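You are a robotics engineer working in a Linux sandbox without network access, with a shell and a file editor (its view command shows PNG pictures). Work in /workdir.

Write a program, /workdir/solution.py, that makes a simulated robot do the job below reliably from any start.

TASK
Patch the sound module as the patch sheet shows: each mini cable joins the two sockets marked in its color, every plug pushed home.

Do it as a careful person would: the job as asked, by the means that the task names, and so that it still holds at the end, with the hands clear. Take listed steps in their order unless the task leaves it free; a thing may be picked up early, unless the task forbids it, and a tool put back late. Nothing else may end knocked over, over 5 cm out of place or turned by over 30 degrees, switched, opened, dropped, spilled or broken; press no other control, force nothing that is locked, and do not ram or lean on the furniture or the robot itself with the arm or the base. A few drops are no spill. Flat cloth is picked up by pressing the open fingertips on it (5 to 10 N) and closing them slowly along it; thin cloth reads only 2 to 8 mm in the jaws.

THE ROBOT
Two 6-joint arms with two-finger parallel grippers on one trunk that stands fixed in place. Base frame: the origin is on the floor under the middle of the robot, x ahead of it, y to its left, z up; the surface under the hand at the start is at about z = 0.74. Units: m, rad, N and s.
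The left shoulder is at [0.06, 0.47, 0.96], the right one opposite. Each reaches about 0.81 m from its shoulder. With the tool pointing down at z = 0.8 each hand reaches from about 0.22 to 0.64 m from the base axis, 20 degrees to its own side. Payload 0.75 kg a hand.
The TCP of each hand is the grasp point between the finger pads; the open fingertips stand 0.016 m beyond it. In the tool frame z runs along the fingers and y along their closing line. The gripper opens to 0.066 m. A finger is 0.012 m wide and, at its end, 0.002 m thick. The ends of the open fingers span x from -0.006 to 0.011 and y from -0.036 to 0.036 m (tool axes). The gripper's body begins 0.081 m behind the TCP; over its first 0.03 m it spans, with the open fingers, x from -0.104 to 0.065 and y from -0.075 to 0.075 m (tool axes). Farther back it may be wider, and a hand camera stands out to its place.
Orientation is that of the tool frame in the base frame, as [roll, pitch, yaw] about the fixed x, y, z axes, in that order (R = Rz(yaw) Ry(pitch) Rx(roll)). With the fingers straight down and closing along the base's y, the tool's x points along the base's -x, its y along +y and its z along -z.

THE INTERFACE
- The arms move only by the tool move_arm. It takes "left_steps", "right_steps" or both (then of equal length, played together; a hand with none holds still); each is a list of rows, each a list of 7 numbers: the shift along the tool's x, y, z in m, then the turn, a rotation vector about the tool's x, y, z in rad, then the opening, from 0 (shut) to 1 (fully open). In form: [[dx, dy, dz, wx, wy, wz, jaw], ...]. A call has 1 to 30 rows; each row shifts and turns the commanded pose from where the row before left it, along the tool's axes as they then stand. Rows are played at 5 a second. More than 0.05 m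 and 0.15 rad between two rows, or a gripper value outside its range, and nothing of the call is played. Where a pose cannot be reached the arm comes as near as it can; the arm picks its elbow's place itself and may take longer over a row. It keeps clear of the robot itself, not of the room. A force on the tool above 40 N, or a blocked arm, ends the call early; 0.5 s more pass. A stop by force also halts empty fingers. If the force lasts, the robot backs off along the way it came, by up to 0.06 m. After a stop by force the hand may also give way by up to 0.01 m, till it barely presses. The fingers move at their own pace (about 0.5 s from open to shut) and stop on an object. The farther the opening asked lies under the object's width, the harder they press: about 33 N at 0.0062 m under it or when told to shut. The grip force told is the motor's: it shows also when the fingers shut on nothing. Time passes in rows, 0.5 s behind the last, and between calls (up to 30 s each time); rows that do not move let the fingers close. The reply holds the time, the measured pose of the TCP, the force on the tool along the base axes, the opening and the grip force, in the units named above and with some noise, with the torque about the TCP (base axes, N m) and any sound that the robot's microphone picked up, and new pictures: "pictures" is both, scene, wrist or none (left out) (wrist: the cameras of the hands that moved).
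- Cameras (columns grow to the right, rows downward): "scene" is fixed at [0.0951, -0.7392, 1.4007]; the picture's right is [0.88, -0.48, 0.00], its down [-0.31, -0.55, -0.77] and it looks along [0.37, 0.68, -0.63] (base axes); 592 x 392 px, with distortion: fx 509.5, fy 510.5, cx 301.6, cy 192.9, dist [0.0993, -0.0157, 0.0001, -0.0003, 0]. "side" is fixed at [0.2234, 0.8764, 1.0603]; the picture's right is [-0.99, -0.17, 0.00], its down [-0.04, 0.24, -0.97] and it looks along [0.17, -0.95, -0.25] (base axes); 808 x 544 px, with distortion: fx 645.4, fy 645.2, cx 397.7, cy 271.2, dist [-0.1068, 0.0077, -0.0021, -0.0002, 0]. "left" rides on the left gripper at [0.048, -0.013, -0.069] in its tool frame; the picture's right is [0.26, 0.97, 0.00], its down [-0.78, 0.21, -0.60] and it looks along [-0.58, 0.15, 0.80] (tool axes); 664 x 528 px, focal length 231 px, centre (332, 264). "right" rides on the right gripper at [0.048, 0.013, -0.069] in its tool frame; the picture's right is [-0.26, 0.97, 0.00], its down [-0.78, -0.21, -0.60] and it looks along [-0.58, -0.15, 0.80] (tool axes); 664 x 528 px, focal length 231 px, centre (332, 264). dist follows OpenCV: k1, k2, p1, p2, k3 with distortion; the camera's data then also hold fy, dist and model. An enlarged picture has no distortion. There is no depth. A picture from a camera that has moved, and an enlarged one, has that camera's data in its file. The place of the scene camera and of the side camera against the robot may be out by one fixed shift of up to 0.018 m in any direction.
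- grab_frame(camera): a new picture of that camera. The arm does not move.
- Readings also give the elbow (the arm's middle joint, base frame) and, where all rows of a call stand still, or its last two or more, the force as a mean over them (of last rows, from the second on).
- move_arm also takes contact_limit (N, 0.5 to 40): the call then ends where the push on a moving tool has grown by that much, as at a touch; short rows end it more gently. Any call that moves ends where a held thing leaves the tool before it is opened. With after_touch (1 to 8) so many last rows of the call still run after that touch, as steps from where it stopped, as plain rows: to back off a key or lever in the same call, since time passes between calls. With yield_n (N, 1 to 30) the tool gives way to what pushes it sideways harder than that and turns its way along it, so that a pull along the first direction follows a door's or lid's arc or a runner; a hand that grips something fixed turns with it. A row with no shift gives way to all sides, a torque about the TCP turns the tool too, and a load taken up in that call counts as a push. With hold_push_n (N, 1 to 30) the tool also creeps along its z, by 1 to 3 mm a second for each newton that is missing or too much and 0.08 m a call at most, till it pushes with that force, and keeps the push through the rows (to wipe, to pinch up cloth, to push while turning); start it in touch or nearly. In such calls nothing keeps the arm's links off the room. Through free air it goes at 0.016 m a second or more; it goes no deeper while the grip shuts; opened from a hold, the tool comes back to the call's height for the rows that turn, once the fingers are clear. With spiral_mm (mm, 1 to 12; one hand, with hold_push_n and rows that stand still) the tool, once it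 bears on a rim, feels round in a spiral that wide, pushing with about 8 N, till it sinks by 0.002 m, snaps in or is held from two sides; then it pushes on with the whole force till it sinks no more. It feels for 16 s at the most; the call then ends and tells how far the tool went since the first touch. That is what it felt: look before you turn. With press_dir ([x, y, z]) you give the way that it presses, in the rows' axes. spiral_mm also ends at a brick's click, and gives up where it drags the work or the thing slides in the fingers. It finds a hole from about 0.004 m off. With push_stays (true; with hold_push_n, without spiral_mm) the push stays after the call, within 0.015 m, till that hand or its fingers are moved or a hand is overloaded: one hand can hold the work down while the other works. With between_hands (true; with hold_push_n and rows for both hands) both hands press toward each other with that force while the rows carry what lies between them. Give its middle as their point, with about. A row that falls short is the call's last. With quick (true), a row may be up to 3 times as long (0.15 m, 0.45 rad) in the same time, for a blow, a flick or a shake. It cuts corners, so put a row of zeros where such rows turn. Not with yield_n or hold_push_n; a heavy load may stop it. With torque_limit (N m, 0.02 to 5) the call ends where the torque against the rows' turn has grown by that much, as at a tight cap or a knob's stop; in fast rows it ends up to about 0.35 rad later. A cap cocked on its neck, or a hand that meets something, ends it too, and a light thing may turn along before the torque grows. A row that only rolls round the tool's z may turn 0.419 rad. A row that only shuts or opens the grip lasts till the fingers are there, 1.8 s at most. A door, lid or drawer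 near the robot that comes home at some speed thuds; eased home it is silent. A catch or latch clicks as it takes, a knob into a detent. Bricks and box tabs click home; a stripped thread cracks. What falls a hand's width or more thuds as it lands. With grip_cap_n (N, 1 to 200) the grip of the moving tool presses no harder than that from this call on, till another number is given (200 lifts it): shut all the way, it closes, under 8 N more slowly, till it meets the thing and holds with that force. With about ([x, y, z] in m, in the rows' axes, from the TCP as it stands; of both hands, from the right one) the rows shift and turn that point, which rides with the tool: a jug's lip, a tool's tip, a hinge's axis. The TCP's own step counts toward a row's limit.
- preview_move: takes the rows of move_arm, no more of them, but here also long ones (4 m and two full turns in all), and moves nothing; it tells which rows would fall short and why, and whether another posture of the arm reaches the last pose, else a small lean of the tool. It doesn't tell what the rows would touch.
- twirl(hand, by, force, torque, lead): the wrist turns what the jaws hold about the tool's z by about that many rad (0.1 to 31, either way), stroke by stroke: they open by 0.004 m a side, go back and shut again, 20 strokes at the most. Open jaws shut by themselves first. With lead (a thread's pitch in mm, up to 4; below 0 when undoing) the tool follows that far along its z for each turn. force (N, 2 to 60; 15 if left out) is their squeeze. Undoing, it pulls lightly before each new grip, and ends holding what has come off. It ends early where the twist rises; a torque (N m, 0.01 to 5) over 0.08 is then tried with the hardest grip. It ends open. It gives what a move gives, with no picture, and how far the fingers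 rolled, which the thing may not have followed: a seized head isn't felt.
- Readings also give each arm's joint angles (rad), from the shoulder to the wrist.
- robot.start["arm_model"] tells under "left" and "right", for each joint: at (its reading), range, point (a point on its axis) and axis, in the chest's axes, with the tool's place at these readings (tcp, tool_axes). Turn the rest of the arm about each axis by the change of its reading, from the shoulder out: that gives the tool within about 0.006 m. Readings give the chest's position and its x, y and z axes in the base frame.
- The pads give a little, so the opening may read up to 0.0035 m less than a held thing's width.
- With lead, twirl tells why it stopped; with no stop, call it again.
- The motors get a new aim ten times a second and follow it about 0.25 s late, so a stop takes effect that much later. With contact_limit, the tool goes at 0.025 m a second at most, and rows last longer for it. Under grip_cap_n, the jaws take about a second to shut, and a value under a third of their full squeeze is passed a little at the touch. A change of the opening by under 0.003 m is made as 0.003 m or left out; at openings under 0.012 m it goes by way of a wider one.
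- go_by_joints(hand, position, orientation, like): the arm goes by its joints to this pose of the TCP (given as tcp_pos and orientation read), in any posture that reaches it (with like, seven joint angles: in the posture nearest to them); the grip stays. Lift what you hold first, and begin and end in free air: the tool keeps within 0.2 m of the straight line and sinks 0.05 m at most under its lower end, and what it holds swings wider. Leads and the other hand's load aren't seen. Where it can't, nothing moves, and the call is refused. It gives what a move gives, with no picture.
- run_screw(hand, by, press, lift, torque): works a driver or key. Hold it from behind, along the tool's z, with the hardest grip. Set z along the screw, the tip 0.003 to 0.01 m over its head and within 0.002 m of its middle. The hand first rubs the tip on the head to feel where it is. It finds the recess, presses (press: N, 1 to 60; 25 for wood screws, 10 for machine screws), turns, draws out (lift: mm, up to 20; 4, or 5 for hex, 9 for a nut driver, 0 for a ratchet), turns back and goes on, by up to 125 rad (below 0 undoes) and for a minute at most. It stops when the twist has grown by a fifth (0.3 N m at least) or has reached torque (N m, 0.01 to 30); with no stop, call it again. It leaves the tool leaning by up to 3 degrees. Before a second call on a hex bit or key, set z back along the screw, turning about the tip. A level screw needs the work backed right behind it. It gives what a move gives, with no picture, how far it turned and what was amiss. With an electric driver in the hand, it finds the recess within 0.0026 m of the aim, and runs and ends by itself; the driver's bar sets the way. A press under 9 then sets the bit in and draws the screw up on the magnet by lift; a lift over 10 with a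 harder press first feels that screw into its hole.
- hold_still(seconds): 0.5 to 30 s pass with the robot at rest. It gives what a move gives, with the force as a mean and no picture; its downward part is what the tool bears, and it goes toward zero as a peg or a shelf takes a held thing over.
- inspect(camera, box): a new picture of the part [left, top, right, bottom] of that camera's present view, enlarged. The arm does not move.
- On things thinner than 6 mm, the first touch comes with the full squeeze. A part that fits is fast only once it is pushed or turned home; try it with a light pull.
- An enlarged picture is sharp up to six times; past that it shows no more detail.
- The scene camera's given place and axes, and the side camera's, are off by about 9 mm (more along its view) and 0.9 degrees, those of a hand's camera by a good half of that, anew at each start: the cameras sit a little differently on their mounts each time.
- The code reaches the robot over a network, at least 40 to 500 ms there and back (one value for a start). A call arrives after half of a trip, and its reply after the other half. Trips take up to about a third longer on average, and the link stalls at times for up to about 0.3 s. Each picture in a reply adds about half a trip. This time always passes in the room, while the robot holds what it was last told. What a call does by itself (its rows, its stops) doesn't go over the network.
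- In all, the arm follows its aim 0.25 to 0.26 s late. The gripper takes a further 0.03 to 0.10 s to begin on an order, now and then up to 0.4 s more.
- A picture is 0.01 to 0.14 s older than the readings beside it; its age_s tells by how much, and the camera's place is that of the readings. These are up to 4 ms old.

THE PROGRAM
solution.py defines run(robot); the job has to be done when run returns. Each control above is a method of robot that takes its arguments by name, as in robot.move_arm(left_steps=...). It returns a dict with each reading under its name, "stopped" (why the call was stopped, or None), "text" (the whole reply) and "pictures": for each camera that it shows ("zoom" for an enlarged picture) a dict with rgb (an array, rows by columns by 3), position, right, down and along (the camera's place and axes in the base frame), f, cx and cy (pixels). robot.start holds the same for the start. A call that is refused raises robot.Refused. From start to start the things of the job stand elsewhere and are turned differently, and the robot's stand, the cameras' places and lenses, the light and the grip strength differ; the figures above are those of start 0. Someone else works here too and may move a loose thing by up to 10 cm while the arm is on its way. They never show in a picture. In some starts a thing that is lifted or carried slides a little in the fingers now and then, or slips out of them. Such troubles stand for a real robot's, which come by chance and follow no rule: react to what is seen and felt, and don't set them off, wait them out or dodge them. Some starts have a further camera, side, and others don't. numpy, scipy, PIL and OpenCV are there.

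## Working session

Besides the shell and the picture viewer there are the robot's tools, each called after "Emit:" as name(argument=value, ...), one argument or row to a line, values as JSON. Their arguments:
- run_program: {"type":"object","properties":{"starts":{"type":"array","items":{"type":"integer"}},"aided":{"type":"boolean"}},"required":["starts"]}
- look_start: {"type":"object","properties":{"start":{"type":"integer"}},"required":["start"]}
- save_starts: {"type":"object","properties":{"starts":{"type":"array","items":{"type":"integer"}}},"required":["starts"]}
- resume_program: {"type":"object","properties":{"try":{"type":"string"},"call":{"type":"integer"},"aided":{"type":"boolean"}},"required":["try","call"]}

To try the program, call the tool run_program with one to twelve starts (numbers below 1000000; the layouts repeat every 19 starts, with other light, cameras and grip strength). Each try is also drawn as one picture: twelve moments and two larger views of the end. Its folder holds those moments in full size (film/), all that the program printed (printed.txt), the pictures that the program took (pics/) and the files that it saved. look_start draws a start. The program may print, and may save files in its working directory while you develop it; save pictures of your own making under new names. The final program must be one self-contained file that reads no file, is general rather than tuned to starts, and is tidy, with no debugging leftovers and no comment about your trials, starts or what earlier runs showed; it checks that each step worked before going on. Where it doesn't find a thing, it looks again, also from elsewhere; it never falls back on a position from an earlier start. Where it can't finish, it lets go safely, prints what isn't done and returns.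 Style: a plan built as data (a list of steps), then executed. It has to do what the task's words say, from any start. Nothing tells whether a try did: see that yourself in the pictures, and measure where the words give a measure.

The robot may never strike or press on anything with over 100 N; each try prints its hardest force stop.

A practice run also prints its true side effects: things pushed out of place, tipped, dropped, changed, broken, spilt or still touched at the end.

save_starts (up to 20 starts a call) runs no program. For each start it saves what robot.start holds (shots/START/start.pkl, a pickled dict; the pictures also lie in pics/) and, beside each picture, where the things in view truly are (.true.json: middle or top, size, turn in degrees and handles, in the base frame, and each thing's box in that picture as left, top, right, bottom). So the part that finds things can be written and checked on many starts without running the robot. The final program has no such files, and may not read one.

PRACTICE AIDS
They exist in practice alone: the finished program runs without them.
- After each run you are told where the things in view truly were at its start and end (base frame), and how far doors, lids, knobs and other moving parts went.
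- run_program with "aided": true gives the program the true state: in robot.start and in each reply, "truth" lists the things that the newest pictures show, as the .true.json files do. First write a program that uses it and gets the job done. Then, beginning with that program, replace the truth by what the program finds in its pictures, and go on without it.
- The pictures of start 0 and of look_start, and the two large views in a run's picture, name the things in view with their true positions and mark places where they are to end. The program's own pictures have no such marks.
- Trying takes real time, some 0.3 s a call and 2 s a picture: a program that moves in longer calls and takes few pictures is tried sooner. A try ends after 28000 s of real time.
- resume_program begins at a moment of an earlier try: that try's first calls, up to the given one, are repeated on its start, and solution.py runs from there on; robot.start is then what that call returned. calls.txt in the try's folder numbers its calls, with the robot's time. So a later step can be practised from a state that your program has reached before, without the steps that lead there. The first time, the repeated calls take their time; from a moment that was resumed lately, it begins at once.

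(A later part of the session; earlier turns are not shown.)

```bash
cd /workdir; cat src/a_geometry.py src/b_arm.py src/c_picture.py src/d_board.py
```

```text
import collections
import contextlib
import functools
import itertools
import re

import cv2
import numpy as np
from scipy.spatial.transform import Rotation

HANDS = ("left", "right")
OTHER = {"left": "right", "right": "left"}
SIDE = {"left": 1, "right": -1}
X, Y, Z = np.eye(3)
DEG = np.pi / 180


class Trouble(Exception):
    """A step did not have its effect."""


class HeldUp(Trouble):
    """Something kept an arm from its goal."""


# ------------------------------------------------------------------ geometry

def length(v):
    return np.linalg.norm(v, axis=-1)


def unit(v):
    return v / np.maximum(length(v), 1e-12)[..., None]


def frame(rotation=np.eye(3), position=(0, 0, 0)):
    """A 4 x 4 pose, or a stack of them."""
    stack = np.broadcast_shapes(np.shape(rotation)[:-2], np.shape(position)[:-1])
    pose = np.zeros(stack + (4, 4))
    pose[..., :3, :3], pose[..., :3, 3], pose[..., 3, 3] = rotation, position, 1
    return pose


def shift(vector):
    return frame(position=vector)


def inverse(pose):
    return np.linalg.inv(pose)


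def carry(pose, points):
    """Points given in a frame, expressed in that frame's parent."""
    return np.asarray(points) @ pose[:3, :3].T + pose[:3, 3]


def rotation(vector):
    vector = np.asarray(vector, float)
    matrices = Rotation.from_rotvec(vector.reshape(-1, 3)).as_matrix()
    return matrices.reshape(vector.shape + (3,))


def about(axis, angle):
    return rotation(np.multiply.outer(angle, axis))


def rotation_vector(pose):
    return Rotation.from_matrix(pose[..., :3, :3]).as_rotvec()


def aligning(a, b):
    """The smallest rotation that takes direction a to direction b."""
    normal = np.cross(a, b) + 1e-9 * X
    return rotation(unit(normal) * np.arctan2(length(normal), np.dot(a, b)))


def blend(a, b, parts):
    """Poses at the given parts of the straight way from pose a to pose b."""
    turn = np.multiply.outer(parts, rotation_vector(inverse(a) @ b))
    way = np.multiply.outer(parts, b[:3, 3] - a[:3, 3])
    return frame(a[:3, :3] @ rotation(turn), a[:3, 3] + way)


def attitude(heading, pitch, roll=0.0):
    """Tool axes: fingers raised from straight down by pitch, toward heading."""
    return about(Z, heading) @ about(Y, np.pi - pitch) @ about(Z, roll)


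def combinations(*choices):
    """One flat array for each list of choices, covering all their combinations."""
    return [grid.ravel() for grid in np.meshgrid(*choices, indexing="ij")]


def retracted(pose, distance):
    return pose @ shift(-distance * Z)


def level(direction):
    return unit(direction * (1, 1, 0))


# ---------------------------------------------------------------------- arms

UPPER_ARM, FOREARM, HAND = np.hypot(0.3, 0.06), 0.3, 0.2
ELBOW_OFFSET = np.arctan2(0.06, 0.3)
# Working ranges: the elbow and the wrist stay bent, away from their singularities.
JOINT_LOW = np.array([-2.6, -1.5, ELBOW_OFFSET + 0.3, -2.95, 0.25, -2.95])
JOINT_HIGH = np.array([2.6, 1.17, 2.9, 2.95, 2.1, 2.95])
# How far friction lets each joint rest behind its command, and how that grows with each metre of reach.
JOINT_PLAY = np.array([0.0025, 0.0085, 0.0075, 0.003, 0.004, 0.003])
LOAD_PLAY = np.array([0, 0.023, 0, 0, 0, 0])
JOINT_STIFFNESS = np.array([160, 215, 440, 52, 110, 50])
SHOULDER, WRIST = np.array([0, 1, 0, 0, 0, 0]), np.array([0, 0, 0, 1, 1, 1])
FULL_OPENING = 0.066
FINGER_END, FINGER_MIDDLE = 0.016, 0.0045
BODY_SPHERES = 10


def hand_spheres(side, opening):
    """Spheres (x, y, z, radius) that cover a hand, in its tool frame: first its body, then its fingers."""
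    spheres = [(0, 0, -0.14, 0.04), (0, 0, -0.19, 0.036),
               (0.054, -0.014 * side, -0.078, 0.016), (0.036, -0.013 * side, -0.092, 0.012),
               (-0.087, 0, -0.116, 0.026), (-0.05, 0, -0.118, 0.022)]
    spheres += [(0, y, -0.103, 0.027) for y in (-0.052, -0.018, 0.018, 0.052)]
    for z, radius in ((0.012, 0.004), (0.002, 0.007), (-0.012, 0.011), (-0.032, 0.017), (-0.058, 0.023)):
        aside = opening / 2 + 0.7 * radius - 0.002
        spheres += [(FINGER_MIDDLE, sign * aside, z, radius) for sign in (-1, 1)]
    return np.array(spheres)


class Arm:
    """One arm's kinematics and its latest readings."""

    def __init__(self, name, start):
        self.name, self.side = name, SIDE[name]
        self.shoulder = np.array(start["chest position"]) + (0.06, 0.47 * self.side, 0)
        self.lead, self.looseness = np.zeros(6), np.ones(6)
        self.jaw = 1.0
        self.grip = None
        self.read(start)
        self.lens = Picture(start["pictures"][name])
        self.mount = inverse(self.pose) @ self.lens.pose
        self.home = self.solve(frame(attitude(-0.5 * self.side, 25 * DEG), (0.3, 0.24 * self.side, 1.1)))[0]

    def read(self, reply):
        turn = Rotation.from_euler("xyz", reply[self.name + "_orientation"])
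        self.pose = frame(turn.as_matrix(), reply[self.name + "_tcp_pos"])
        self.joints = self.solve(self.pose)[0]
        self.opening = reply[self.name + "_opening"]
        self.force = np.array(reply[self.name + "_wrist_force"])  # DEV

    def links(self, joints):
        """The tool's pose and the elbow's place for joint angles."""
        q = np.moveaxis(joints, -1, 0)
        waist = about(Z, q[0])
        upper, fore = waist @ about(Y, q[1] + ELBOW_OFFSET), waist @ about(Y, q[1] + q[2])
        tool = fore @ about(Z, q[3]) @ about(Y, q[4]) @ about(Z, q[5])
        elbow = self.shoulder + UPPER_ARM * upper[..., 2]
        return frame(tool, elbow + FOREARM * fore[..., 2] + HAND * tool[..., 2]), elbow

    def solve(self, pose):
        """Joint angles for a tool pose, and their least margin (negative: out of reach)."""
        wrist = pose[..., :3, 3] - HAND * pose[..., :3, 2] - self.shoulder
        cosine = (length(wrist) ** 2 - UPPER_ARM ** 2 - FOREARM ** 2) / (2 * UPPER_ARM * FOREARM)
        bend = np.arccos(np.clip(cosine, -1, 1))
        waist = np.arctan2(wrist[..., 1], wrist[..., 0])
        lean = (np.arctan2(length(wrist[..., :2]), wrist[..., 2])
                - np.arctan2(FOREARM * np.sin(bend), UPPER_ARM + FOREARM * np.cos(bend)))
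        w = about(Y, -lean - bend) @ about(Z, -waist) @ pose[..., :3, :3]
        joints = np.stack([waist, lean - ELBOW_OFFSET, bend + ELBOW_OFFSET,
                           np.arctan2(w[..., 1, 2], w[..., 0, 2]),
                           np.arccos(np.clip(w[..., 2, 2], -1, 1)),
                           np.arctan2(w[..., 2, 1], -w[..., 2, 0])], -1)
        return joints, np.minimum(joints - JOINT_LOW, JOINT_HIGH - joints).min(-1)

    def spheres(self, joints, opening=None):
        """Centres and radii of spheres that cover the hand and the arm."""
        pose, elbow = self.links(joints)
        hand = hand_spheres(self.side, self.opening if opening is None else opening)
        centres = hand[:, :3] @ np.swapaxes(pose[..., :3, :3], -1, -2) + pose[..., None, :3, 3]
        wrist = pose[..., :3, 3] - HAND * pose[..., :3, 2]
        arm = [wrist + (elbow - wrist) * part for part in (0.2, 0.4, 0.6, 0.8, 1)]
        return np.concatenate([centres, np.stack(arm, -2)], -2), np.r_[hand[:, 3], [0.04] * len(arm)]

    def play(self, joints):
        reach = UPPER_ARM * np.sin(joints[1] + ELBOW_OFFSET) + FOREARM * np.sin(joints[1] + joints[2])
        return (JOINT_PLAY + LOAD_PLAY * reach) * self.looseness

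    def aims(self, track):
        """Joint commands for a track, from the present one on: each joint is led by its play."""
        aims, lead = [self.joints + self.lead], self.lead
        for before, joints in zip([self.joints, *track], track):
            lead = np.clip(lead + 10 * (joints - before), -self.play(joints), self.play(joints))
            aims.append(joints + lead)
        return np.array(aims)

    def follow(self, before, aims):
        """Tell from where a free move has ended how far each joint's command now leads it."""
        errors, play, joints = np.linspace(-0.05, 0.05, 101)[:, None], self.play(self.joints), before
        moved, leads = self.joints - before, (aims[0] - before, aims[-1] - self.joints)
        if 0.004 < abs(moved[1]) < 0.3 and leads[0][1] * np.sign(moved[1]) < -0.8 * play[1] and leads[1][1] * moved[1] > 0:
            # The shoulder has turned back, which shows how much play it has.
            ratio = abs(leads[1] - leads[0])[1] / (2 * play[1])
            self.looseness[1] = np.clip(self.looseness[1] * np.clip(ratio, 0.7, 1.3) ** 0.3, 0.7, 1.2)
        for aim in aims:
            joints = np.clip(joints, aim + errors - play, aim + errors + play)
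        best = ((abs(joints - self.joints) - 0.002).clip(0) + 0.3 * abs(errors)).argmin(0)
        self.lead = aims[-1] + errors[best, 0] - self.joints

    def slopes(self, point):
        """How a point of the tool, given in its frame, moves with each joint: one row a joint."""
        places = self.links(self.joints + 1e-6 * np.eye(7, 6))[0][:, :3] @ (*point, 1)
        return (places[:6] - places[6]) / 1e-6

    def give(self, force):
        """How far the joints give way when the tool exerts a force."""
        return self.slopes((0, 0, 0)) @ force / JOINT_STIFFNESS

    def steps(self, track):
        """Shifts and turns, in the tool's axes, from each pose of a joint track to the next."""
        poses = self.links(track)[0]
        steps = inverse(poses[:-1]) @ poses[1:]
        return np.c_[steps[:, :3, 3], rotation_vector(steps)]


# ------------------------------------------------------------------ pictures

# Colours as (log red/green, log blue/green).
COLOURS = {"green": (-0.29, -0.42), "yellow": (0.28, -1.12), "red": (1.0, -0.26),
           "purple": (0.38, 0.35), "blue": (-0.15, 0.19), "orange": (0.7, -0.9)}
BACKGROUND = [(0.04, -0.05), (0.12, -0.22), (0.26, -0.48), (0.38, -0.62), (0.47, -0.5), (0.3, -0.25), (0, -0.25)]


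def sample(image, pixels):
    """The image's values at pixel positions of any array shape."""
    shape = pixels.shape[:-1]
    grid = np.clip(pixels, -1e4, 1e4).astype(np.float32).reshape(-1, shape[-1], 2)
    values = cv2.remap(image, grid[..., 0], grid[..., 1], cv2.INTER_LINEAR, borderMode=cv2.BORDER_REPLICATE)
    return values.reshape(shape + image.shape[2:])


def blur(image, sigma):
    return cv2.GaussianBlur(image.astype(np.float32), (0, 0), sigma)


def peaks(scores, offsets):
    """For each row of scores: the offset of its peak, between samples, and the peak's height."""
    k = np.clip(scores.argmax(1), 1, len(offsets) - 2)
    before, top, after = (scores[np.arange(len(k)), k + i] for i in (-1, 0, 1))
    part = np.clip(0.5 * (before - after) / np.minimum(before - 2 * top + after, -1e-9), -1, 1)
    return offsets[k] + part * (offsets[1] - offsets[0]), top


def colour_tables():
    """For each colour, a table from chroma (50 cells a unit, 0 in the middle) to likeness, 0 to 1."""
    chroma = np.stack(np.meshgrid(*[np.arange(-100, 101) / 50] * 2), -1)[:, :, None]
    gaps = {name: length(chroma - np.outer((0.8, 1, 1.2), colour)).min(2) for name, colour in COLOURS.items()}
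    background = length(chroma - BACKGROUND).min(2)
    rivals = {name: np.min([background] + [gaps[other] for other in gaps if other != name], 0) for name in gaps}
    return {name: np.clip(0.5 + 1.1 * (rivals[name] - gaps[name]) / (rivals[name] + gaps[name]), 0, 1).astype(np.float32)
            for name in gaps}


COLOUR_TABLES = colour_tables()


class Picture:
    """A hand camera's picture, with its pinhole model and its pose in the base frame."""

    def __init__(self, data):
        self.rgb, self.focus = data["rgb"], data["f"]
        self.centre = np.array([data["cx"], data["cy"]]) - 0.5
        self.size = np.array(self.rgb.shape[1::-1])
        axes = Rotation.from_matrix(np.transpose([data["right"], data["down"], data["along"]]))
        self.pose = frame(axes.as_matrix(), data["position"])
        self.smooth = blur(self.rgb, 0.8) + 12
        self.level = 0.5 * (self.smooth.min(2) + self.smooth.mean(2))
        self.hidden = np.zeros(self.level.shape, np.uint8)

    def pixel(self, points):
        return points[..., :2] / np.maximum(points[..., 2:], 1e-4) * self.focus + self.centre

    def ray(self, pixels):
        slope = (pixels - self.centre) / self.focus
        return unit(np.concatenate([slope, np.ones_like(slope[..., :1])], -1))

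    def slope(self, points, across):
        """How far points move across the picture, in given directions, per metre of their shift."""
        depth = points[:, 2:]
        return np.c_[across, -(across * points[:, :2]).sum(1, keepdims=True) / depth] * self.focus / depth

    def shows(self, pixels, border=1):
        return ((pixels >= border) & (pixels <= self.size - 1 - border)).all(-1)

    def hide(self, corners):
        """Mark what lies behind the hull of these points as hidden."""
        cv2.fillConvexPoly(self.hidden, cv2.convexHull(self.pixel(corners).round().astype(np.int32)), 1)

    def clear(self, pixels):
        return sample(self.hidden, pixels) == 0

    def likeness(self, colour):
        """How much each pixel looks like this colour, from 0 to 1."""
        chroma = np.log(self.smooth[..., ::2] / self.smooth[..., 1:2])
        return sample(COLOUR_TABLES[colour], 100 + 50 * chroma)


# ------------------------------------------- the panel, the sheet, the fingers

TABLE_Z, PANEL_Z = 0.74, 0.785
SHEET_SLOPE, SHEET_FOOT, SHEET_TOP, SHEET_SIDE = 61 * DEG, -0.204, 0.097, 0.21
# Sockets as (row, column): row 0 is at the front, column 0 on the left.
SOCKETS = [(row, column) for row in range(3) for column in range(6) if row < 2 or column > 3]


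def edge(start, end, light, count):
    """Rows of (point, tangent, direction to the light side) along a straight edge."""
    return np.c_[np.linspace(start, end, count), np.tile([*unit(np.subtract(end, start)), *light], (count, 1))]


def edge_pixels(picture, pose, edges):
    """Pixels of edge points, their normals in the picture, and pixels per metre across them."""
    points, tangents, light = edges[:, :3], edges[:, 3:6], edges[:, 6:]
    seen = picture.pixel(carry(pose, points))
    across = unit((picture.pixel(carry(pose, points + 1e-4 * tangents)) - seen)[:, ::-1] * (1, -1))
    scale = ((picture.pixel(carry(pose, points + 1e-4 * light)) - seen) * across).sum(1) * 1e4
    return seen, across * np.sign(scale)[:, None], abs(scale)


def fit_edges(picture, pose, edges, reaches, stiffness=(1e4,) * 3 + (1e2,) * 3, anchor=None):
    """Pull a rigid model's edges onto the picture's: its pose in the camera, hits and hit rate."""
    offsets = np.linspace(-1, 1, 25)
    for reach in reaches:
        seen, across, scale = edge_pixels(picture, pose, edges)
        shown = picture.shows(seen, 4) & (carry(pose, edges[:, :3])[:, 2] > 0.02) & picture.clear(seen)
        if shown.sum() < 20:
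            return pose, 0, 0
        points, seen, across = edges[shown, :3], seen[shown], across[shown]
        span = np.maximum(scale[shown] * reach, 2.5)
        line = seen[:, None] + across[:, None] * np.outer(span, offsets)[..., None]
        light, dark = (sample(picture.level, line + sign * across[:, None]) for sign in (1, -1))
        rise = (light - dark) / light.mean(1, keepdims=True)
        offset, strength = peaks(rise * (1 - 0.4 * offsets ** 2), offsets)
        found, sharp = seen + across * (offset * span)[:, None], strength > 0.08
        for narrowing in 0.7 ** np.arange(6):
            placed = carry(pose, points)
            miss = ((found - picture.pixel(placed)) * across).sum(1)
            slope = picture.slope(placed, across)
            weight = sharp / (1 + (miss / np.maximum(0.4, 0.5 * span * narrowing)) ** 2) ** 2
            pose = stepped(pose, np.c_[slope, np.cross(placed, slope)], miss, weight, stiffness, anchor)
    hits = sharp & (abs(miss) < 0.8)
    return pose, hits.sum(), np.average(hits, weights=scale[shown].clip(1, 4000))


def stepped(pose, slopes, misses, weights, stiffness, anchor=None):
    """The pose after one least-squares step; a stiffness holds it toward the anchor."""
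    drift = np.eye(4) if anchor is None else pose @ inverse(anchor)
    pull = slopes.T * weights
    step = np.linalg.solve(pull @ slopes + np.diag(stiffness),
                           pull @ misses - stiffness * np.r_[drift[:3, 3], rotation_vector(drift)])
    return frame(rotation(step[3:]), step[:3]) @ pose


class Board:
    """A light, flat face with the sockets as dark dots, column lines, headers and a border.

    Its frame has x along the columns, y to the left and z out of the face.
    """

    def __init__(self, pitch, radius, header, back, side):
        self.pitch, self.radius = np.array(pitch), radius
        self.dots = np.array([[(r - 1) * pitch[0], (2.5 - c) * pitch[1], 0] for r, c in SOCKETS])
        turns = about(Z, np.arange(16) * np.pi / 8)
        edges = [np.c_[dot + radius * turns[..., 0], turns[..., 1], turns[..., 0]] for dot in self.dots]
        front, rear = header + 0.004, back - 0.005
        for sign in (-1, 1):
            for y in np.arange(-2, 3) * pitch[1] + sign * 0.0004:
                edges.append(edge((front, y, 0), (rear, y, 0), sign * Y, 10))
            edges.append(edge((front, sign * side, 0), (rear, sign * side, 0), -sign * Y, 20))
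        for y in (np.arange(6) - 2.5) * pitch[1]:
            edges.append(edge((header, y - 0.4 * pitch[1], 0), (header, y + 0.4 * pitch[1], 0), X, 8))
        self.edges = np.vstack(edges + [edge((back, -0.95 * side, 0), (back, 0.95 * side, 0), -X, 30)])

    def dot(self, socket):
        return self.dots[SOCKETS.index(socket)]

    def fit(self, picture, pose):
        return fit_edges(picture, pose, self.edges, (0.003, 0.002, 0.001, 0.001))

    def dark_dots(self, picture, guess, spread):
        """Places in the guessed plane where the picture shows dots of the right size."""
        cell = self.radius / 6
        half = self.pitch * (1.6, 3.1) + spread
        x, y = np.meshgrid(*(np.arange(-h, h, cell / 2) for h in half), indexing="ij")
        pixels = picture.pixel(carry(guess, np.stack([x, y, 0 * x], -1)))
        flat = np.where(picture.shows(pixels), np.log(sample(picture.level, pixels)), 0)
        flat = blur(cv2.resize(flat, None, fx=0.5, fy=0.5, interpolation=cv2.INTER_AREA), 0.8)
        cells = np.stack(np.indices(flat.shape)[::-1], -1)
        contrast = np.sort([sample(flat, cells + 8.5 * way) - sample(flat, cells + 4 * way)
                            for way in about(Z, np.arange(12) * np.pi / 6)[:, :2, 0]], 0).clip(None, 0.6)
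        score = contrast[1] - 0.3 * (contrast[10] - contrast[1]) + 0.1 * contrast.mean(0).clip(0)
        tops = np.argwhere((score == cv2.dilate(score, np.ones((11, 11)))) & (score > 0.04))
        return (tops[np.argsort(-score[tuple(tops.T)])[:40]] + 0.25) * cell - half

    @staticmethod
    def pose_from_dots(picture, guess, dots, pixels):
        pose, dots, across = guess, np.repeat(dots, 2, 0), np.tile(np.eye(2), (len(dots), 1))
        for narrowing in 0.6 ** np.arange(8):
            placed = carry(pose, dots)
            metres = placed[:, 2] / picture.focus
            miss = ((np.repeat(pixels, 2, 0) - picture.pixel(placed)) * across).sum(1) * metres
            slope = picture.slope(placed, across) * metres[:, None]
            weight = 1 / (1 + (miss / (0.03 * narrowing + 0.001)) ** 2)
            pose = stepped(pose, np.c_[slope, np.cross(placed, slope)], miss, weight, (1e-3,) * 3 + (1e-4,) * 3, guess)
        return pose

    def settle(self, picture, pose, pixels):
        """Fit the board from a rough pose: first to the nearest of the dots at these pixels, then to edges."""
        rays, eye = picture.ray(pixels) @ pose[:3, :3], inverse(pose)[:3, 3]
        gaps = length(self.dots[:, None] - eye + rays * eye[2] / rays[:, 2:])
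        near = gaps.min(1, initial=1) < 0.011
        if near.sum() >= 4:
            pose = self.pose_from_dots(picture, pose, self.dots[near], pixels[gaps.argmin(1)[near]])
        return self.fit(picture, pose)

    def find(self, picture, guess, spread, marks=()):
        """The board's pose in the camera's frame, within spread of the guess, or None.

        marks are pairs of a point on the board and the colour that it has.
        """
        places = self.dark_dots(picture, guess, spread)
        pixels = picture.pixel(carry(guess, np.c_[places, np.zeros(len(places))]))
        seen, model = places @ (1, 1j), self.dots[:, :2] @ (1, 1j)
        matches = set()
        for a, b in itertools.permutations(seen, 2):
            twist = (b - a) / (1j * self.pitch[1])
            if abs(abs(twist) - 1) > 0.25 or abs(np.angle(twist)) > 0.45:
                continue
            for dot in model[abs(model - a) < 1.3 * spread]:
                gaps = abs((a + twist * (model - dot))[:, None] - seen)
                near = gaps.min(1) < 0.005 + 0.05 * abs(model - dot)
                if near.sum() >= 3:
                    matches.add(tuple(np.where(near, gaps.argmin(1), -1)))
        steps = [step for step in (seen[:5, None] - model).ravel() if abs(step) < min(spread, 0.045)]
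        starts = [guess @ shift((step.real, step.imag, 0)) for step in [0j] + steps[:5]]
        starts += [self.pose_from_dots(picture, guess, self.dots[match >= 0], pixels[match[match >= 0]])
                   for match in map(np.array, sorted(matches, key=lambda m: m.count(-1))[:4])]
        likeness = {colour: picture.likeness(colour) for _, colour in marks}

        def merit(fit):
            spots = [(picture.pixel(carry(fit[0], [point])), colour) for point, colour in marks]
            shares = [sample(likeness[colour], spot)[0] for spot, colour in spots if picture.shows(spot) & picture.clear(spot)]
            return fit[1] * fit[2] * (0.3 + np.mean(shares + [0.5]))

        def best_of(starts):
            return max([fit for start in starts for fit in (self.fit(picture, start), self.settle(picture, start, pixels))], key=merit)

        best = best_of(starts)
        # The pattern repeats: where the guess is loose, the neighbouring readings must fit worse.
        for _ in range(4 if spread > 0.02 else 0):
            rival = best_of([best[0] @ shift([*step, 0]) for step in [(0, 1), (0, -1), (1, 0), (-1, 0)] * self.pitch])
            if merit(rival) <= merit(best):
                break
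            best = rival
        self.last = best  # DEV
        as_guessed = length(carry(best[0], self.dots) - carry(guess, self.dots)).max() < 0.006
        return best[0] if best[1] >= (70 if spread > 0.02 else 30) and best[2] >= (0.25 if as_guessed else 0.45) else None


PANEL = Board((0.046, 0.048), 0.0061, header=-0.0761, back=0.073, side=0.1485)
SHEET = Board((0.0472, 0.0622), 0.0085, header=-0.0747, back=0.064, side=0.188)


def finger_edges(opening, sign):
    """The outline of one finger's end as the hand's camera sees it, in the tool frame."""
    edges = np.vstack([edge((0.0008, 0, 0.016), (0.0075, 0, 0.016), Z, 10),
                       edge((-0.0013, 0, 0.014), (-0.0062, 0, -0.014), -X, 12),
                       edge((0.0117, -0.0012, 0.010), (0.0155, 0.0042, -0.006), X + Y, 10)])
    edges[:, 1] += opening / 2
    return edges * np.tile((1, sign, 1), 3)


def finger_corners(opening, sign):
    """Points whose hull is what one finger hides from the hand's camera."""
    corners = np.array([(-0.001, 0, 0.0165), (0.009, 0, 0.0165), (-0.013, 0, -0.052),
                        (0.023, 0.015, -0.038), (0, 0.04, -0.05)])
    return (corners + opening / 2 * Y) * (1, sign, 1)


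def find_mount(pictures, mount, opening):
    """The camera's true pose in the tool frame, from where it sees the open fingertips before various backgrounds; or None."""
    edges = np.vstack([finger_edges(opening, sign) for sign in (-1, 1)])
    tool = inverse(mount)
    across = 2.5 * edge_pixels(pictures[0], tool, edges)[1]
    shifts = np.transpose(combinations(*[np.linspace(-0.014, 0.014, 25)] * 3))
    pixels = pictures[0].pixel(carry(tool, edges[:, :3]) + shifts[:, None])
    contrasts = np.log([sample(picture.level, pixels + across) / sample(picture.level, pixels - across) for picture in pictures])
    best = shift(shifts[np.tanh(contrasts / 0.3).sum((0, 2)).argmax()]) @ tool
    pose, _, rate = max((fit_edges(picture, best, edges, (0.0012, 0.001, 0.001), (1e4,) * 3 + (5e3,) * 3, tool)
                         for picture in pictures), key=lambda fit: fit[2])
    return inverse(pose) if rate > 0.75 else None
```

```bash
cd /workdir; cat src/e_plug.py src/f_world.py
```

```text
# --------------------------------------------------------------------- plugs
# A plug's frame has its origin at the pin's tip and its z along the pin, away from the cable.

PIN, BARREL_END, PLUG_END = 0.014, 0.040, 0.050
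PIN_RADIUS, BARREL_RADIUS = 0.00175, 0.0055
PLUG_MIDDLE = 0.027


def plug_frame(point, axis, back=0.0):
    """The frame of a plug whose axis passes through point, so far back from its tip."""
    return frame(aligning(Z, axis), point + back * axis)


def on_axis(plug, back):
    return plug[:3, 3] - np.multiply.outer(back, plug[:3, 2])


def near_rim(plug, eye):
    """The point of the barrel's front rim that is nearest to the eye."""
    middle = on_axis(plug, PIN)
    return middle + BARREL_RADIUS * np.cross(plug[:3, 2], unit(np.cross(eye - middle, plug[:3, 2])))


def plug_radius(back):
    return np.interp(back, (0, 0.0025, PIN, PIN + 1e-6, BARREL_END, BARREL_END + 1e-6, PLUG_END, PLUG_END + 1e-6),
                     (0.001, PIN_RADIUS, PIN_RADIUS, BARREL_RADIUS, BARREL_RADIUS, 0.0045, 0.0028, PIN_RADIUS))


# Points of a plug's outline: how far back they lie, their angle round the axis from its near side, which way is
# outward (aside, ahead), and whether the plug's colour ends there.
BACKS, ROUND, ASIDE, AHEAD, COLOURED = np.transpose(
    [(back, sign * angle * DEG, sign * aside, ahead, coloured) for backs, angles, aside, ahead, coloured in (
        ([PIN + 2e-6], [25, 45, 62], 0, 1, 1),  # the front rim, against what is behind it
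        ([PIN + 2e-6], [25, 45, 62], 0, 1, 0),  # its near arc, where the front face shows
        ([*np.linspace(0.0155, 0.0385, 9), 0.042, 0.045, 0.048], [90], 1, 0, 1),  # barrel and cone
        ([BARREL_END], [20, 45, 70], 0, -1, 0),  # the rear rim
        ([0.0035, 0.0065, 0.0095], [90], 1, 0, 0),  # the pin
        ([0.0012], [90], 1, 0.3, 0), ([0], [15, 45], 0, 1, 0))  # its tip
     for back in backs for angle in angles for sign in (-1, 1)])
RADII = plug_radius(BACKS)
WITHIN = np.r_[6:12, 6:len(BACKS)]  # the points within which the colour is looked for: the front face may be dark


def outline_pixels(picture, tips, axes):
    """The outline of a plug, or of each of a stack, and steps of a millimetre outward from it."""
    tips, axes = tips[..., None, :], axes[..., None, :]
    side = unit(np.cross(axes, tips))
    near, middles = np.cross(axes, side), tips - BACKS[:, None] * axes
    far_arc = (AHEAD == 1) & ((COLOURED > 0) | (BACKS == 0)) & ((middles * axes).sum(-1) < 0)
    nearness = np.where(ASIDE, (RADII / abs((tips * near).sum(-1))).clip(0, 1), np.cos(ROUND) * np.where(far_arc, -1, 1))
    points = middles + RADII[:, None] * (np.sin(ROUND)[:, None] * side + nearness[..., None] * near)
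    seen = picture.pixel(points)
    outward = unit(picture.pixel(points + 0.001 * (ASIDE[:, None] * side + AHEAD[:, None] * axes)) - seen)
    return seen, outward * 0.001 * picture.focus / length(middles)[..., None]


def contrast(picture, pixels, steps):
    """How unlike the picture is a step before and a step behind each pixel."""
    before, behind = sample(picture.smooth, pixels - steps), sample(picture.smooth, pixels + steps)
    return np.sqrt(2 * abs(before - behind).sum(-1) / (before + behind).sum(-1)).clip(0, 0.8)


def plug_merits(picture, likeness, tips, axes):
    """How well each of a stack of plugs agrees with the picture's edges and colours; about 1 for a true one."""
    seen, outward = outline_pixels(picture, tips, axes)
    pixel = 1 / np.median(length(outward))
    edges = sum(contrast(picture, seen, step * outward) for step in (max(0.12, 0.6 * pixel), max(0.4, 1.2 * pixel)))
    gate = sample(likeness, seen - 2 * outward)[..., WITHIN] - sample(likeness, seen + 1.2 * outward)
    merits = np.where(COLOURED, 0.7 * gate + edges * (0.4 + 0.55 * gate.clip(0)), 0.65 * edges)
    return np.where(picture.shows(seen) & picture.clear(seen), merits, 0.4 + 0.45 * COLOURED).mean(-1)


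def varied(plug, shifts, tilts):
    """Tips and axes of a plug whose middle is shifted and whose axis is tilted by these vectors."""
    axes = unit(plug[:3, 2] + tilts)
    return on_axis(plug, PLUG_MIDDLE) + shifts + PLUG_MIDDLE * axes, axes


def search_plug(picture, likeness, plug, ranges):
    """The plug near a guess that agrees best with the picture, found by differential evolution, and its merit.

    ranges are three vectors by which the guess may be shifted and two by which it may be tilted.
    """
    def placed(tries):
        return varied(plug, tries[..., :3] @ ranges[:3], tries[..., 3:] @ ranges[3:])

    def merits(tries):
        return plug_merits(picture, likeness, *placed(tries)) - 0.03 * length(tries) ** 2

    chance, crowd = np.random.default_rng(0), 100
    tries = chance.uniform(-1, 1, (8 * crowd, 5))
    scores = merits(tries)
    tries, scores = tries[np.argsort(-scores)[:crowd]], np.sort(scores)[::-1][:crowd]
    for _ in range(36):
        a, b, leader = chance.integers([[crowd], [crowd], [crowd // 6]], size=(3, crowd))
        rivals = tries + chance.uniform(0.3, 0.9, (crowd, 1)) * (tries[np.argsort(-scores)[leader]] - tries + tries[a] - tries[b])
        rival_scores = merits(rivals)
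        tries, scores = np.where((rival_scores > scores)[:, None], rivals, tries), np.maximum(rival_scores, scores)
    return plug_frame(*placed(tries[scores.argmax()])), scores.max()


def find_tip(picture, plug):
    """The pixel of the middle of the pin's tip, from its chamfered outline; None unless that is plain to see."""
    axis, side = plug[:3, 2], unit(np.cross(plug[:3, 2], plug[:3, 3]))
    near = np.cross(axis, side)
    backs, signs = combinations(np.array([0.0004, 0.001, 0.0016, 0.0022, 0.003]), (-1, 1))
    points = np.vstack([on_axis(plug, backs) + np.outer(signs * plug_radius(backs), side),
                        plug[:3, 3] + np.outer((-0.0005, 0, 0.0005), side) + 0.0009 * np.sign(plug[:3, 3] @ axis) * near])
    steps = 0.0003 * np.vstack([np.outer(signs, side) + 0.3 * axis, [axis] * 3])
    onward, aside = np.linspace(-0.0016, 0.0016, 17), np.linspace(-0.0008, 0.0008, 9)
    points = points + np.outer(onward, axis)[:, None, None] + np.outer(aside, side)[:, None]
    scores = contrast(picture, picture.pixel(points), picture.pixel(points + steps) - picture.pixel(points)).clip(0, 0.6).mean(2)
    (onward,), (strength,) = peaks(scores.max(1)[None], onward)
    (aside,), _ = peaks(scores.max(0)[None], aside)
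    seen = picture.pixel(plug[:3, 3] + onward * axis + aside * side)
    return seen if strength > 0.35 and abs(onward) < 0.0013 and picture.shows(seen, 3) else None


def refined(picture, plug, whole):
    """A plug that is nearly right, pulled onto the edges nearest to its outline; whole means that its tip shows."""
    def placed(step):
        return varied(plug, 0.0015 * step[:3], 0.03 * plug[:3, :2] @ step[3:])

    step, offsets = np.zeros(5), np.linspace(-1, 1, 21)
    for _ in range(2):
        seen, outward = outline_pixels(picture, *placed(step))
        scale, outward = length(outward).mean(), unit(outward)
        span, noise = max(0.6 * scale, 2), 0.25 + 0.05 * scale
        lines = seen[:, None] + outward[:, None] * span * offsets[:, None]
        offset, strength = peaks(contrast(picture, lines, outward[:, None] * max(0.05 * scale, 0.7)) * (1 - 0.3 * offsets ** 2), offsets)
        found = seen + outward * (offset * span)[:, None]
        usable = picture.shows(seen, 3) & picture.clear(seen) & (strength > 0.15) & (BACKS > (0.002 if whole else 0.008))
        tip = find_tip(picture, plug_frame(*placed(step))) if whole and scale > 2 else None

        def misses(step):
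            across = ((outline_pixels(picture, *placed(step))[0] - found) * outward).sum(1)
            return np.r_[across / noise, (0, 0) if tip is None else (picture.pixel(placed(step)[0]) - tip) / noise, step]

        for width in (4, 2.5, 1.5):
            miss = misses(step)
            slopes = np.transpose([100 * (misses(step + nudge) - miss) for nudge in np.eye(5) / 100])
            pull = slopes.T * np.r_[usable * (0.12 + 0.18 * COLOURED) / (1 + (miss[:-7] / width) ** 2) ** 2, 0.6, 0.6, np.ones(5)]
            step = step - np.linalg.solve(pull @ slopes, pull @ miss)
    refined.last = tip  # DEV
    return plug_frame(*placed(step))


def softened(picture, likeness, plug):
    """A colour's likeness, blurred to suit a plug's distance. Deep shade may be of any colour."""
    shade = 0.5 * np.clip((45 - picture.level) / 20, 0, 1)
    return blur(np.maximum(likeness, shade), 0.0005 * picture.focus / length(plug[:3, 3]))


def fit_plug(picture, likeness, plug, ranges, whole=True):
    """A plug's frame in the camera and its merit, searched for around a guess."""
    plug, merit = search_plug(picture, softened(picture, likeness, plug), plug, ranges)
    fit_plug.rough = plug  # DEV
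    return refined(picture, plug, whole), merit


def view_ranges(plug, depth, tilt):
    """Search ranges for a plug whose place in the picture is known better than its depth and its tilt."""
    sight = unit(on_axis(plug, PLUG_MIDDLE))
    side = unit(np.cross(plug[:3, 2], sight))
    return np.array([0.003 * side, 0.007 * np.cross(side, sight), depth * sight, 0.25 * side, tilt * np.cross(side, plug[:3, 2])])


@functools.cache
def plug_template(angle, cell):
    """Weights that reward a plug's colour on its body and punish it around; centred on its middle."""
    half = int(0.034 / cell) + 1
    x, y = (np.indices((6 * half + 3,) * 2) - (3 * half + 1)) * cell / 3
    back = PLUG_MIDDLE - x * np.cos(angle) - y * np.sin(angle)
    aside = abs(y * np.cos(angle) - x * np.sin(angle))
    body = (back > PIN) & (back < 0.058) & (aside < plug_radius(back))
    around = (back > 0.005) & (back < 0.058) & (aside < 0.0095) & ((back < PIN - 0.001) | (aside > plug_radius(back) + 0.001))
    weights = (body / body.sum() - around / around.sum()).astype(np.float32)
    return 9 * cv2.resize(weights, (2 * half + 1,) * 2, interpolation=cv2.INTER_AREA)


def spot_plugs(picture, likeness, plane, spread, swing, scales):
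    """Rough frames of plug-shaped patches in a plane, the likeliest first.

    They lie within spread of the plane's origin and point within swing of its x.
    """
    cell = 0.0014
    axis = np.arange(-spread - 0.035, spread + 0.035, cell)
    x, y = np.meshgrid(axis, axis, indexing="ij")
    points = carry(plane, np.stack([x, y, 0 * x], -1))
    pixels = picture.pixel(points)
    soft = blur(likeness, max(0.3, 0.4 * cell * picture.focus / length(plane[:3, 3])))
    flat = sample(soft, pixels) * picture.shows(pixels) * (np.hypot(x, y) < spread + 0.035)
    rows, columns = np.nonzero(blur(flat, 2) > 0.55)
    if not len(rows):
        return []
    window = np.s_[max(0, rows.min() - 25):rows.max() + 25, max(0, columns.min() - 25):columns.max() + 25]
    flat, points = flat[window], points[window]
    angles = np.arange(-swing, swing + 0.01, 12 * DEG)
    kinds = list(itertools.product(angles, scales))
    scores = np.array([cv2.filter2D(flat, -1, plug_template(angle, cell / scale)) for angle, scale in kinds])
    best = scores.max(0)
    tops = np.argwhere((best == cv2.dilate(best, np.ones((13, 13)))) & (best > 0.33))
    plugs = []
    for i, j in tops[np.argsort(-best[tuple(tops.T)])[:4]]:
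        angle, scale = kinds[scores[:, i, j].argmax()]
        plugs.append(plug_frame(points[i, j] / scale, plane[:3, :3] @ about(Z, angle)[:, 0], PLUG_MIDDLE))
    return plugs



# ------------------------------------------------------------------ obstacles

# The robot's deck and the arms' bases, as poses and half sizes.
BODY = [(shift((0, 0, 0.735)), (0.17, 0.65, 0.1))] + [(shift((0.06, y, 0.92)), (0.08, 0.08, 0.09)) for y in (-0.47, 0.47)]
MODULE_MIDDLE, MODULE_HALF = np.array([(-0.009, 0, -0.025), (0.092, 0.166, 0.025)])


class World:
    """What is known of the room: boxes for the arms to keep clear of."""

    def __init__(self):
        self.panel = self.sheet = None
        self.wiring = {}  # for each colour, the two sockets that it is to join
        self.entered = {}  # for each socket that has a pin in it, the plug's colour
        self.seated = set()  # the sockets whose plugs are pushed home
        self.hanging = None  # a box round the cable that hangs from a hand, while the other one is after it

    def place_panel(self, sightings):
        turn = np.mean([rotation_vector(panel)[2] for panel in sightings])
        self.panel = frame(about(Z, turn), [*np.mean(sightings, 0)[:2, 3], PANEL_Z])

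    def forget(self, socket):
        """Note that a socket is empty again."""
        del self.entered[socket]
        self.seated.discard(socket)

    def socket(self, socket):
        return carry(self.panel, PANEL.dot(socket))

    def over_module(self, places, margin):
        return (abs(carry(inverse(self.panel), places)[..., :2] - MODULE_MIDDLE[:2]) < MODULE_HALF[:2] + margin).all(-1)

    def plug_box(self, socket):
        return frame(self.panel[:3, :3], self.socket(socket) + 0.024 * Z), (0.005, 0.005, 0.024)

    def boxes(self, standing=None):
        """Poses and half sizes: the table, the robot's body, the module, its plugs and the sheet."""
        boxes = [(shift((0.7, 0, TABLE_Z - 0.1)), (0.6, 1.5, 0.1))] + BODY
        if self.panel is not None:
            boxes += [(self.panel @ shift(MODULE_MIDDLE), MODULE_HALF),
                      (self.panel @ shift((0.052, 0.048, 0.009)), (0.011, 0.083, 0.009))]
            boxes += [self.plug_box(socket) for socket in (self.entered if standing is None else standing)]
        if self.sheet is not None:
            half = (SHEET_TOP - SHEET_FOOT) / 2
            boxes.append((self.sheet @ shift((SHEET_FOOT + half, 0, -0.1)), (half + 0.01, SHEET_SIDE + 0.015, 0.11)))
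        return boxes

    def gaps(self, arm, joints, opening=None, boxes=None):
        """For each posture, the arm's gap to each box (last axis); negative where they overlap."""
        centres, radii = arm.spheres(joints, opening)
        gaps = []
        for pose, half in boxes or self.boxes():
            beyond = abs((centres - pose[:3, 3]) @ pose[:3, :3]) - half
            gaps.append((length(beyond.clip(0)) + beyond.max(-1).clip(None, 0) - radii).min(-1))
        return np.stack(gaps, -1)


def box_along(a, b, radius):
    return frame(aligning(Z, unit(b - a)), (a + b) / 2), (radius, radius, length(b - a) / 2)


def crowding(gaps, room):
    """A cost that grows as gaps fall below room, and steeply where things overlap."""
    return (1 - gaps / room).clip(0) ** 2 + 300 * (-0.003 - gaps).clip(0)


def gap_between(arms, postures):
    """The least gap between the two arms, for each pair of postures."""
    (a, a_radii), (b, b_radii) = (arm.spheres(joints) for arm, joints in zip(arms, postures))
    return (length(a[..., :, None, :] - b[..., None, :, :]) - a_radii[:, None] - b_radii).min((-1, -2))


def shortfall(gaps, wanted):
    """How far gaps along a way fall below what is wanted, or below what its two ends have."""
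    return max(0, (np.minimum(wanted, np.minimum(gaps[0], gaps[-1])) - gaps).max())
```

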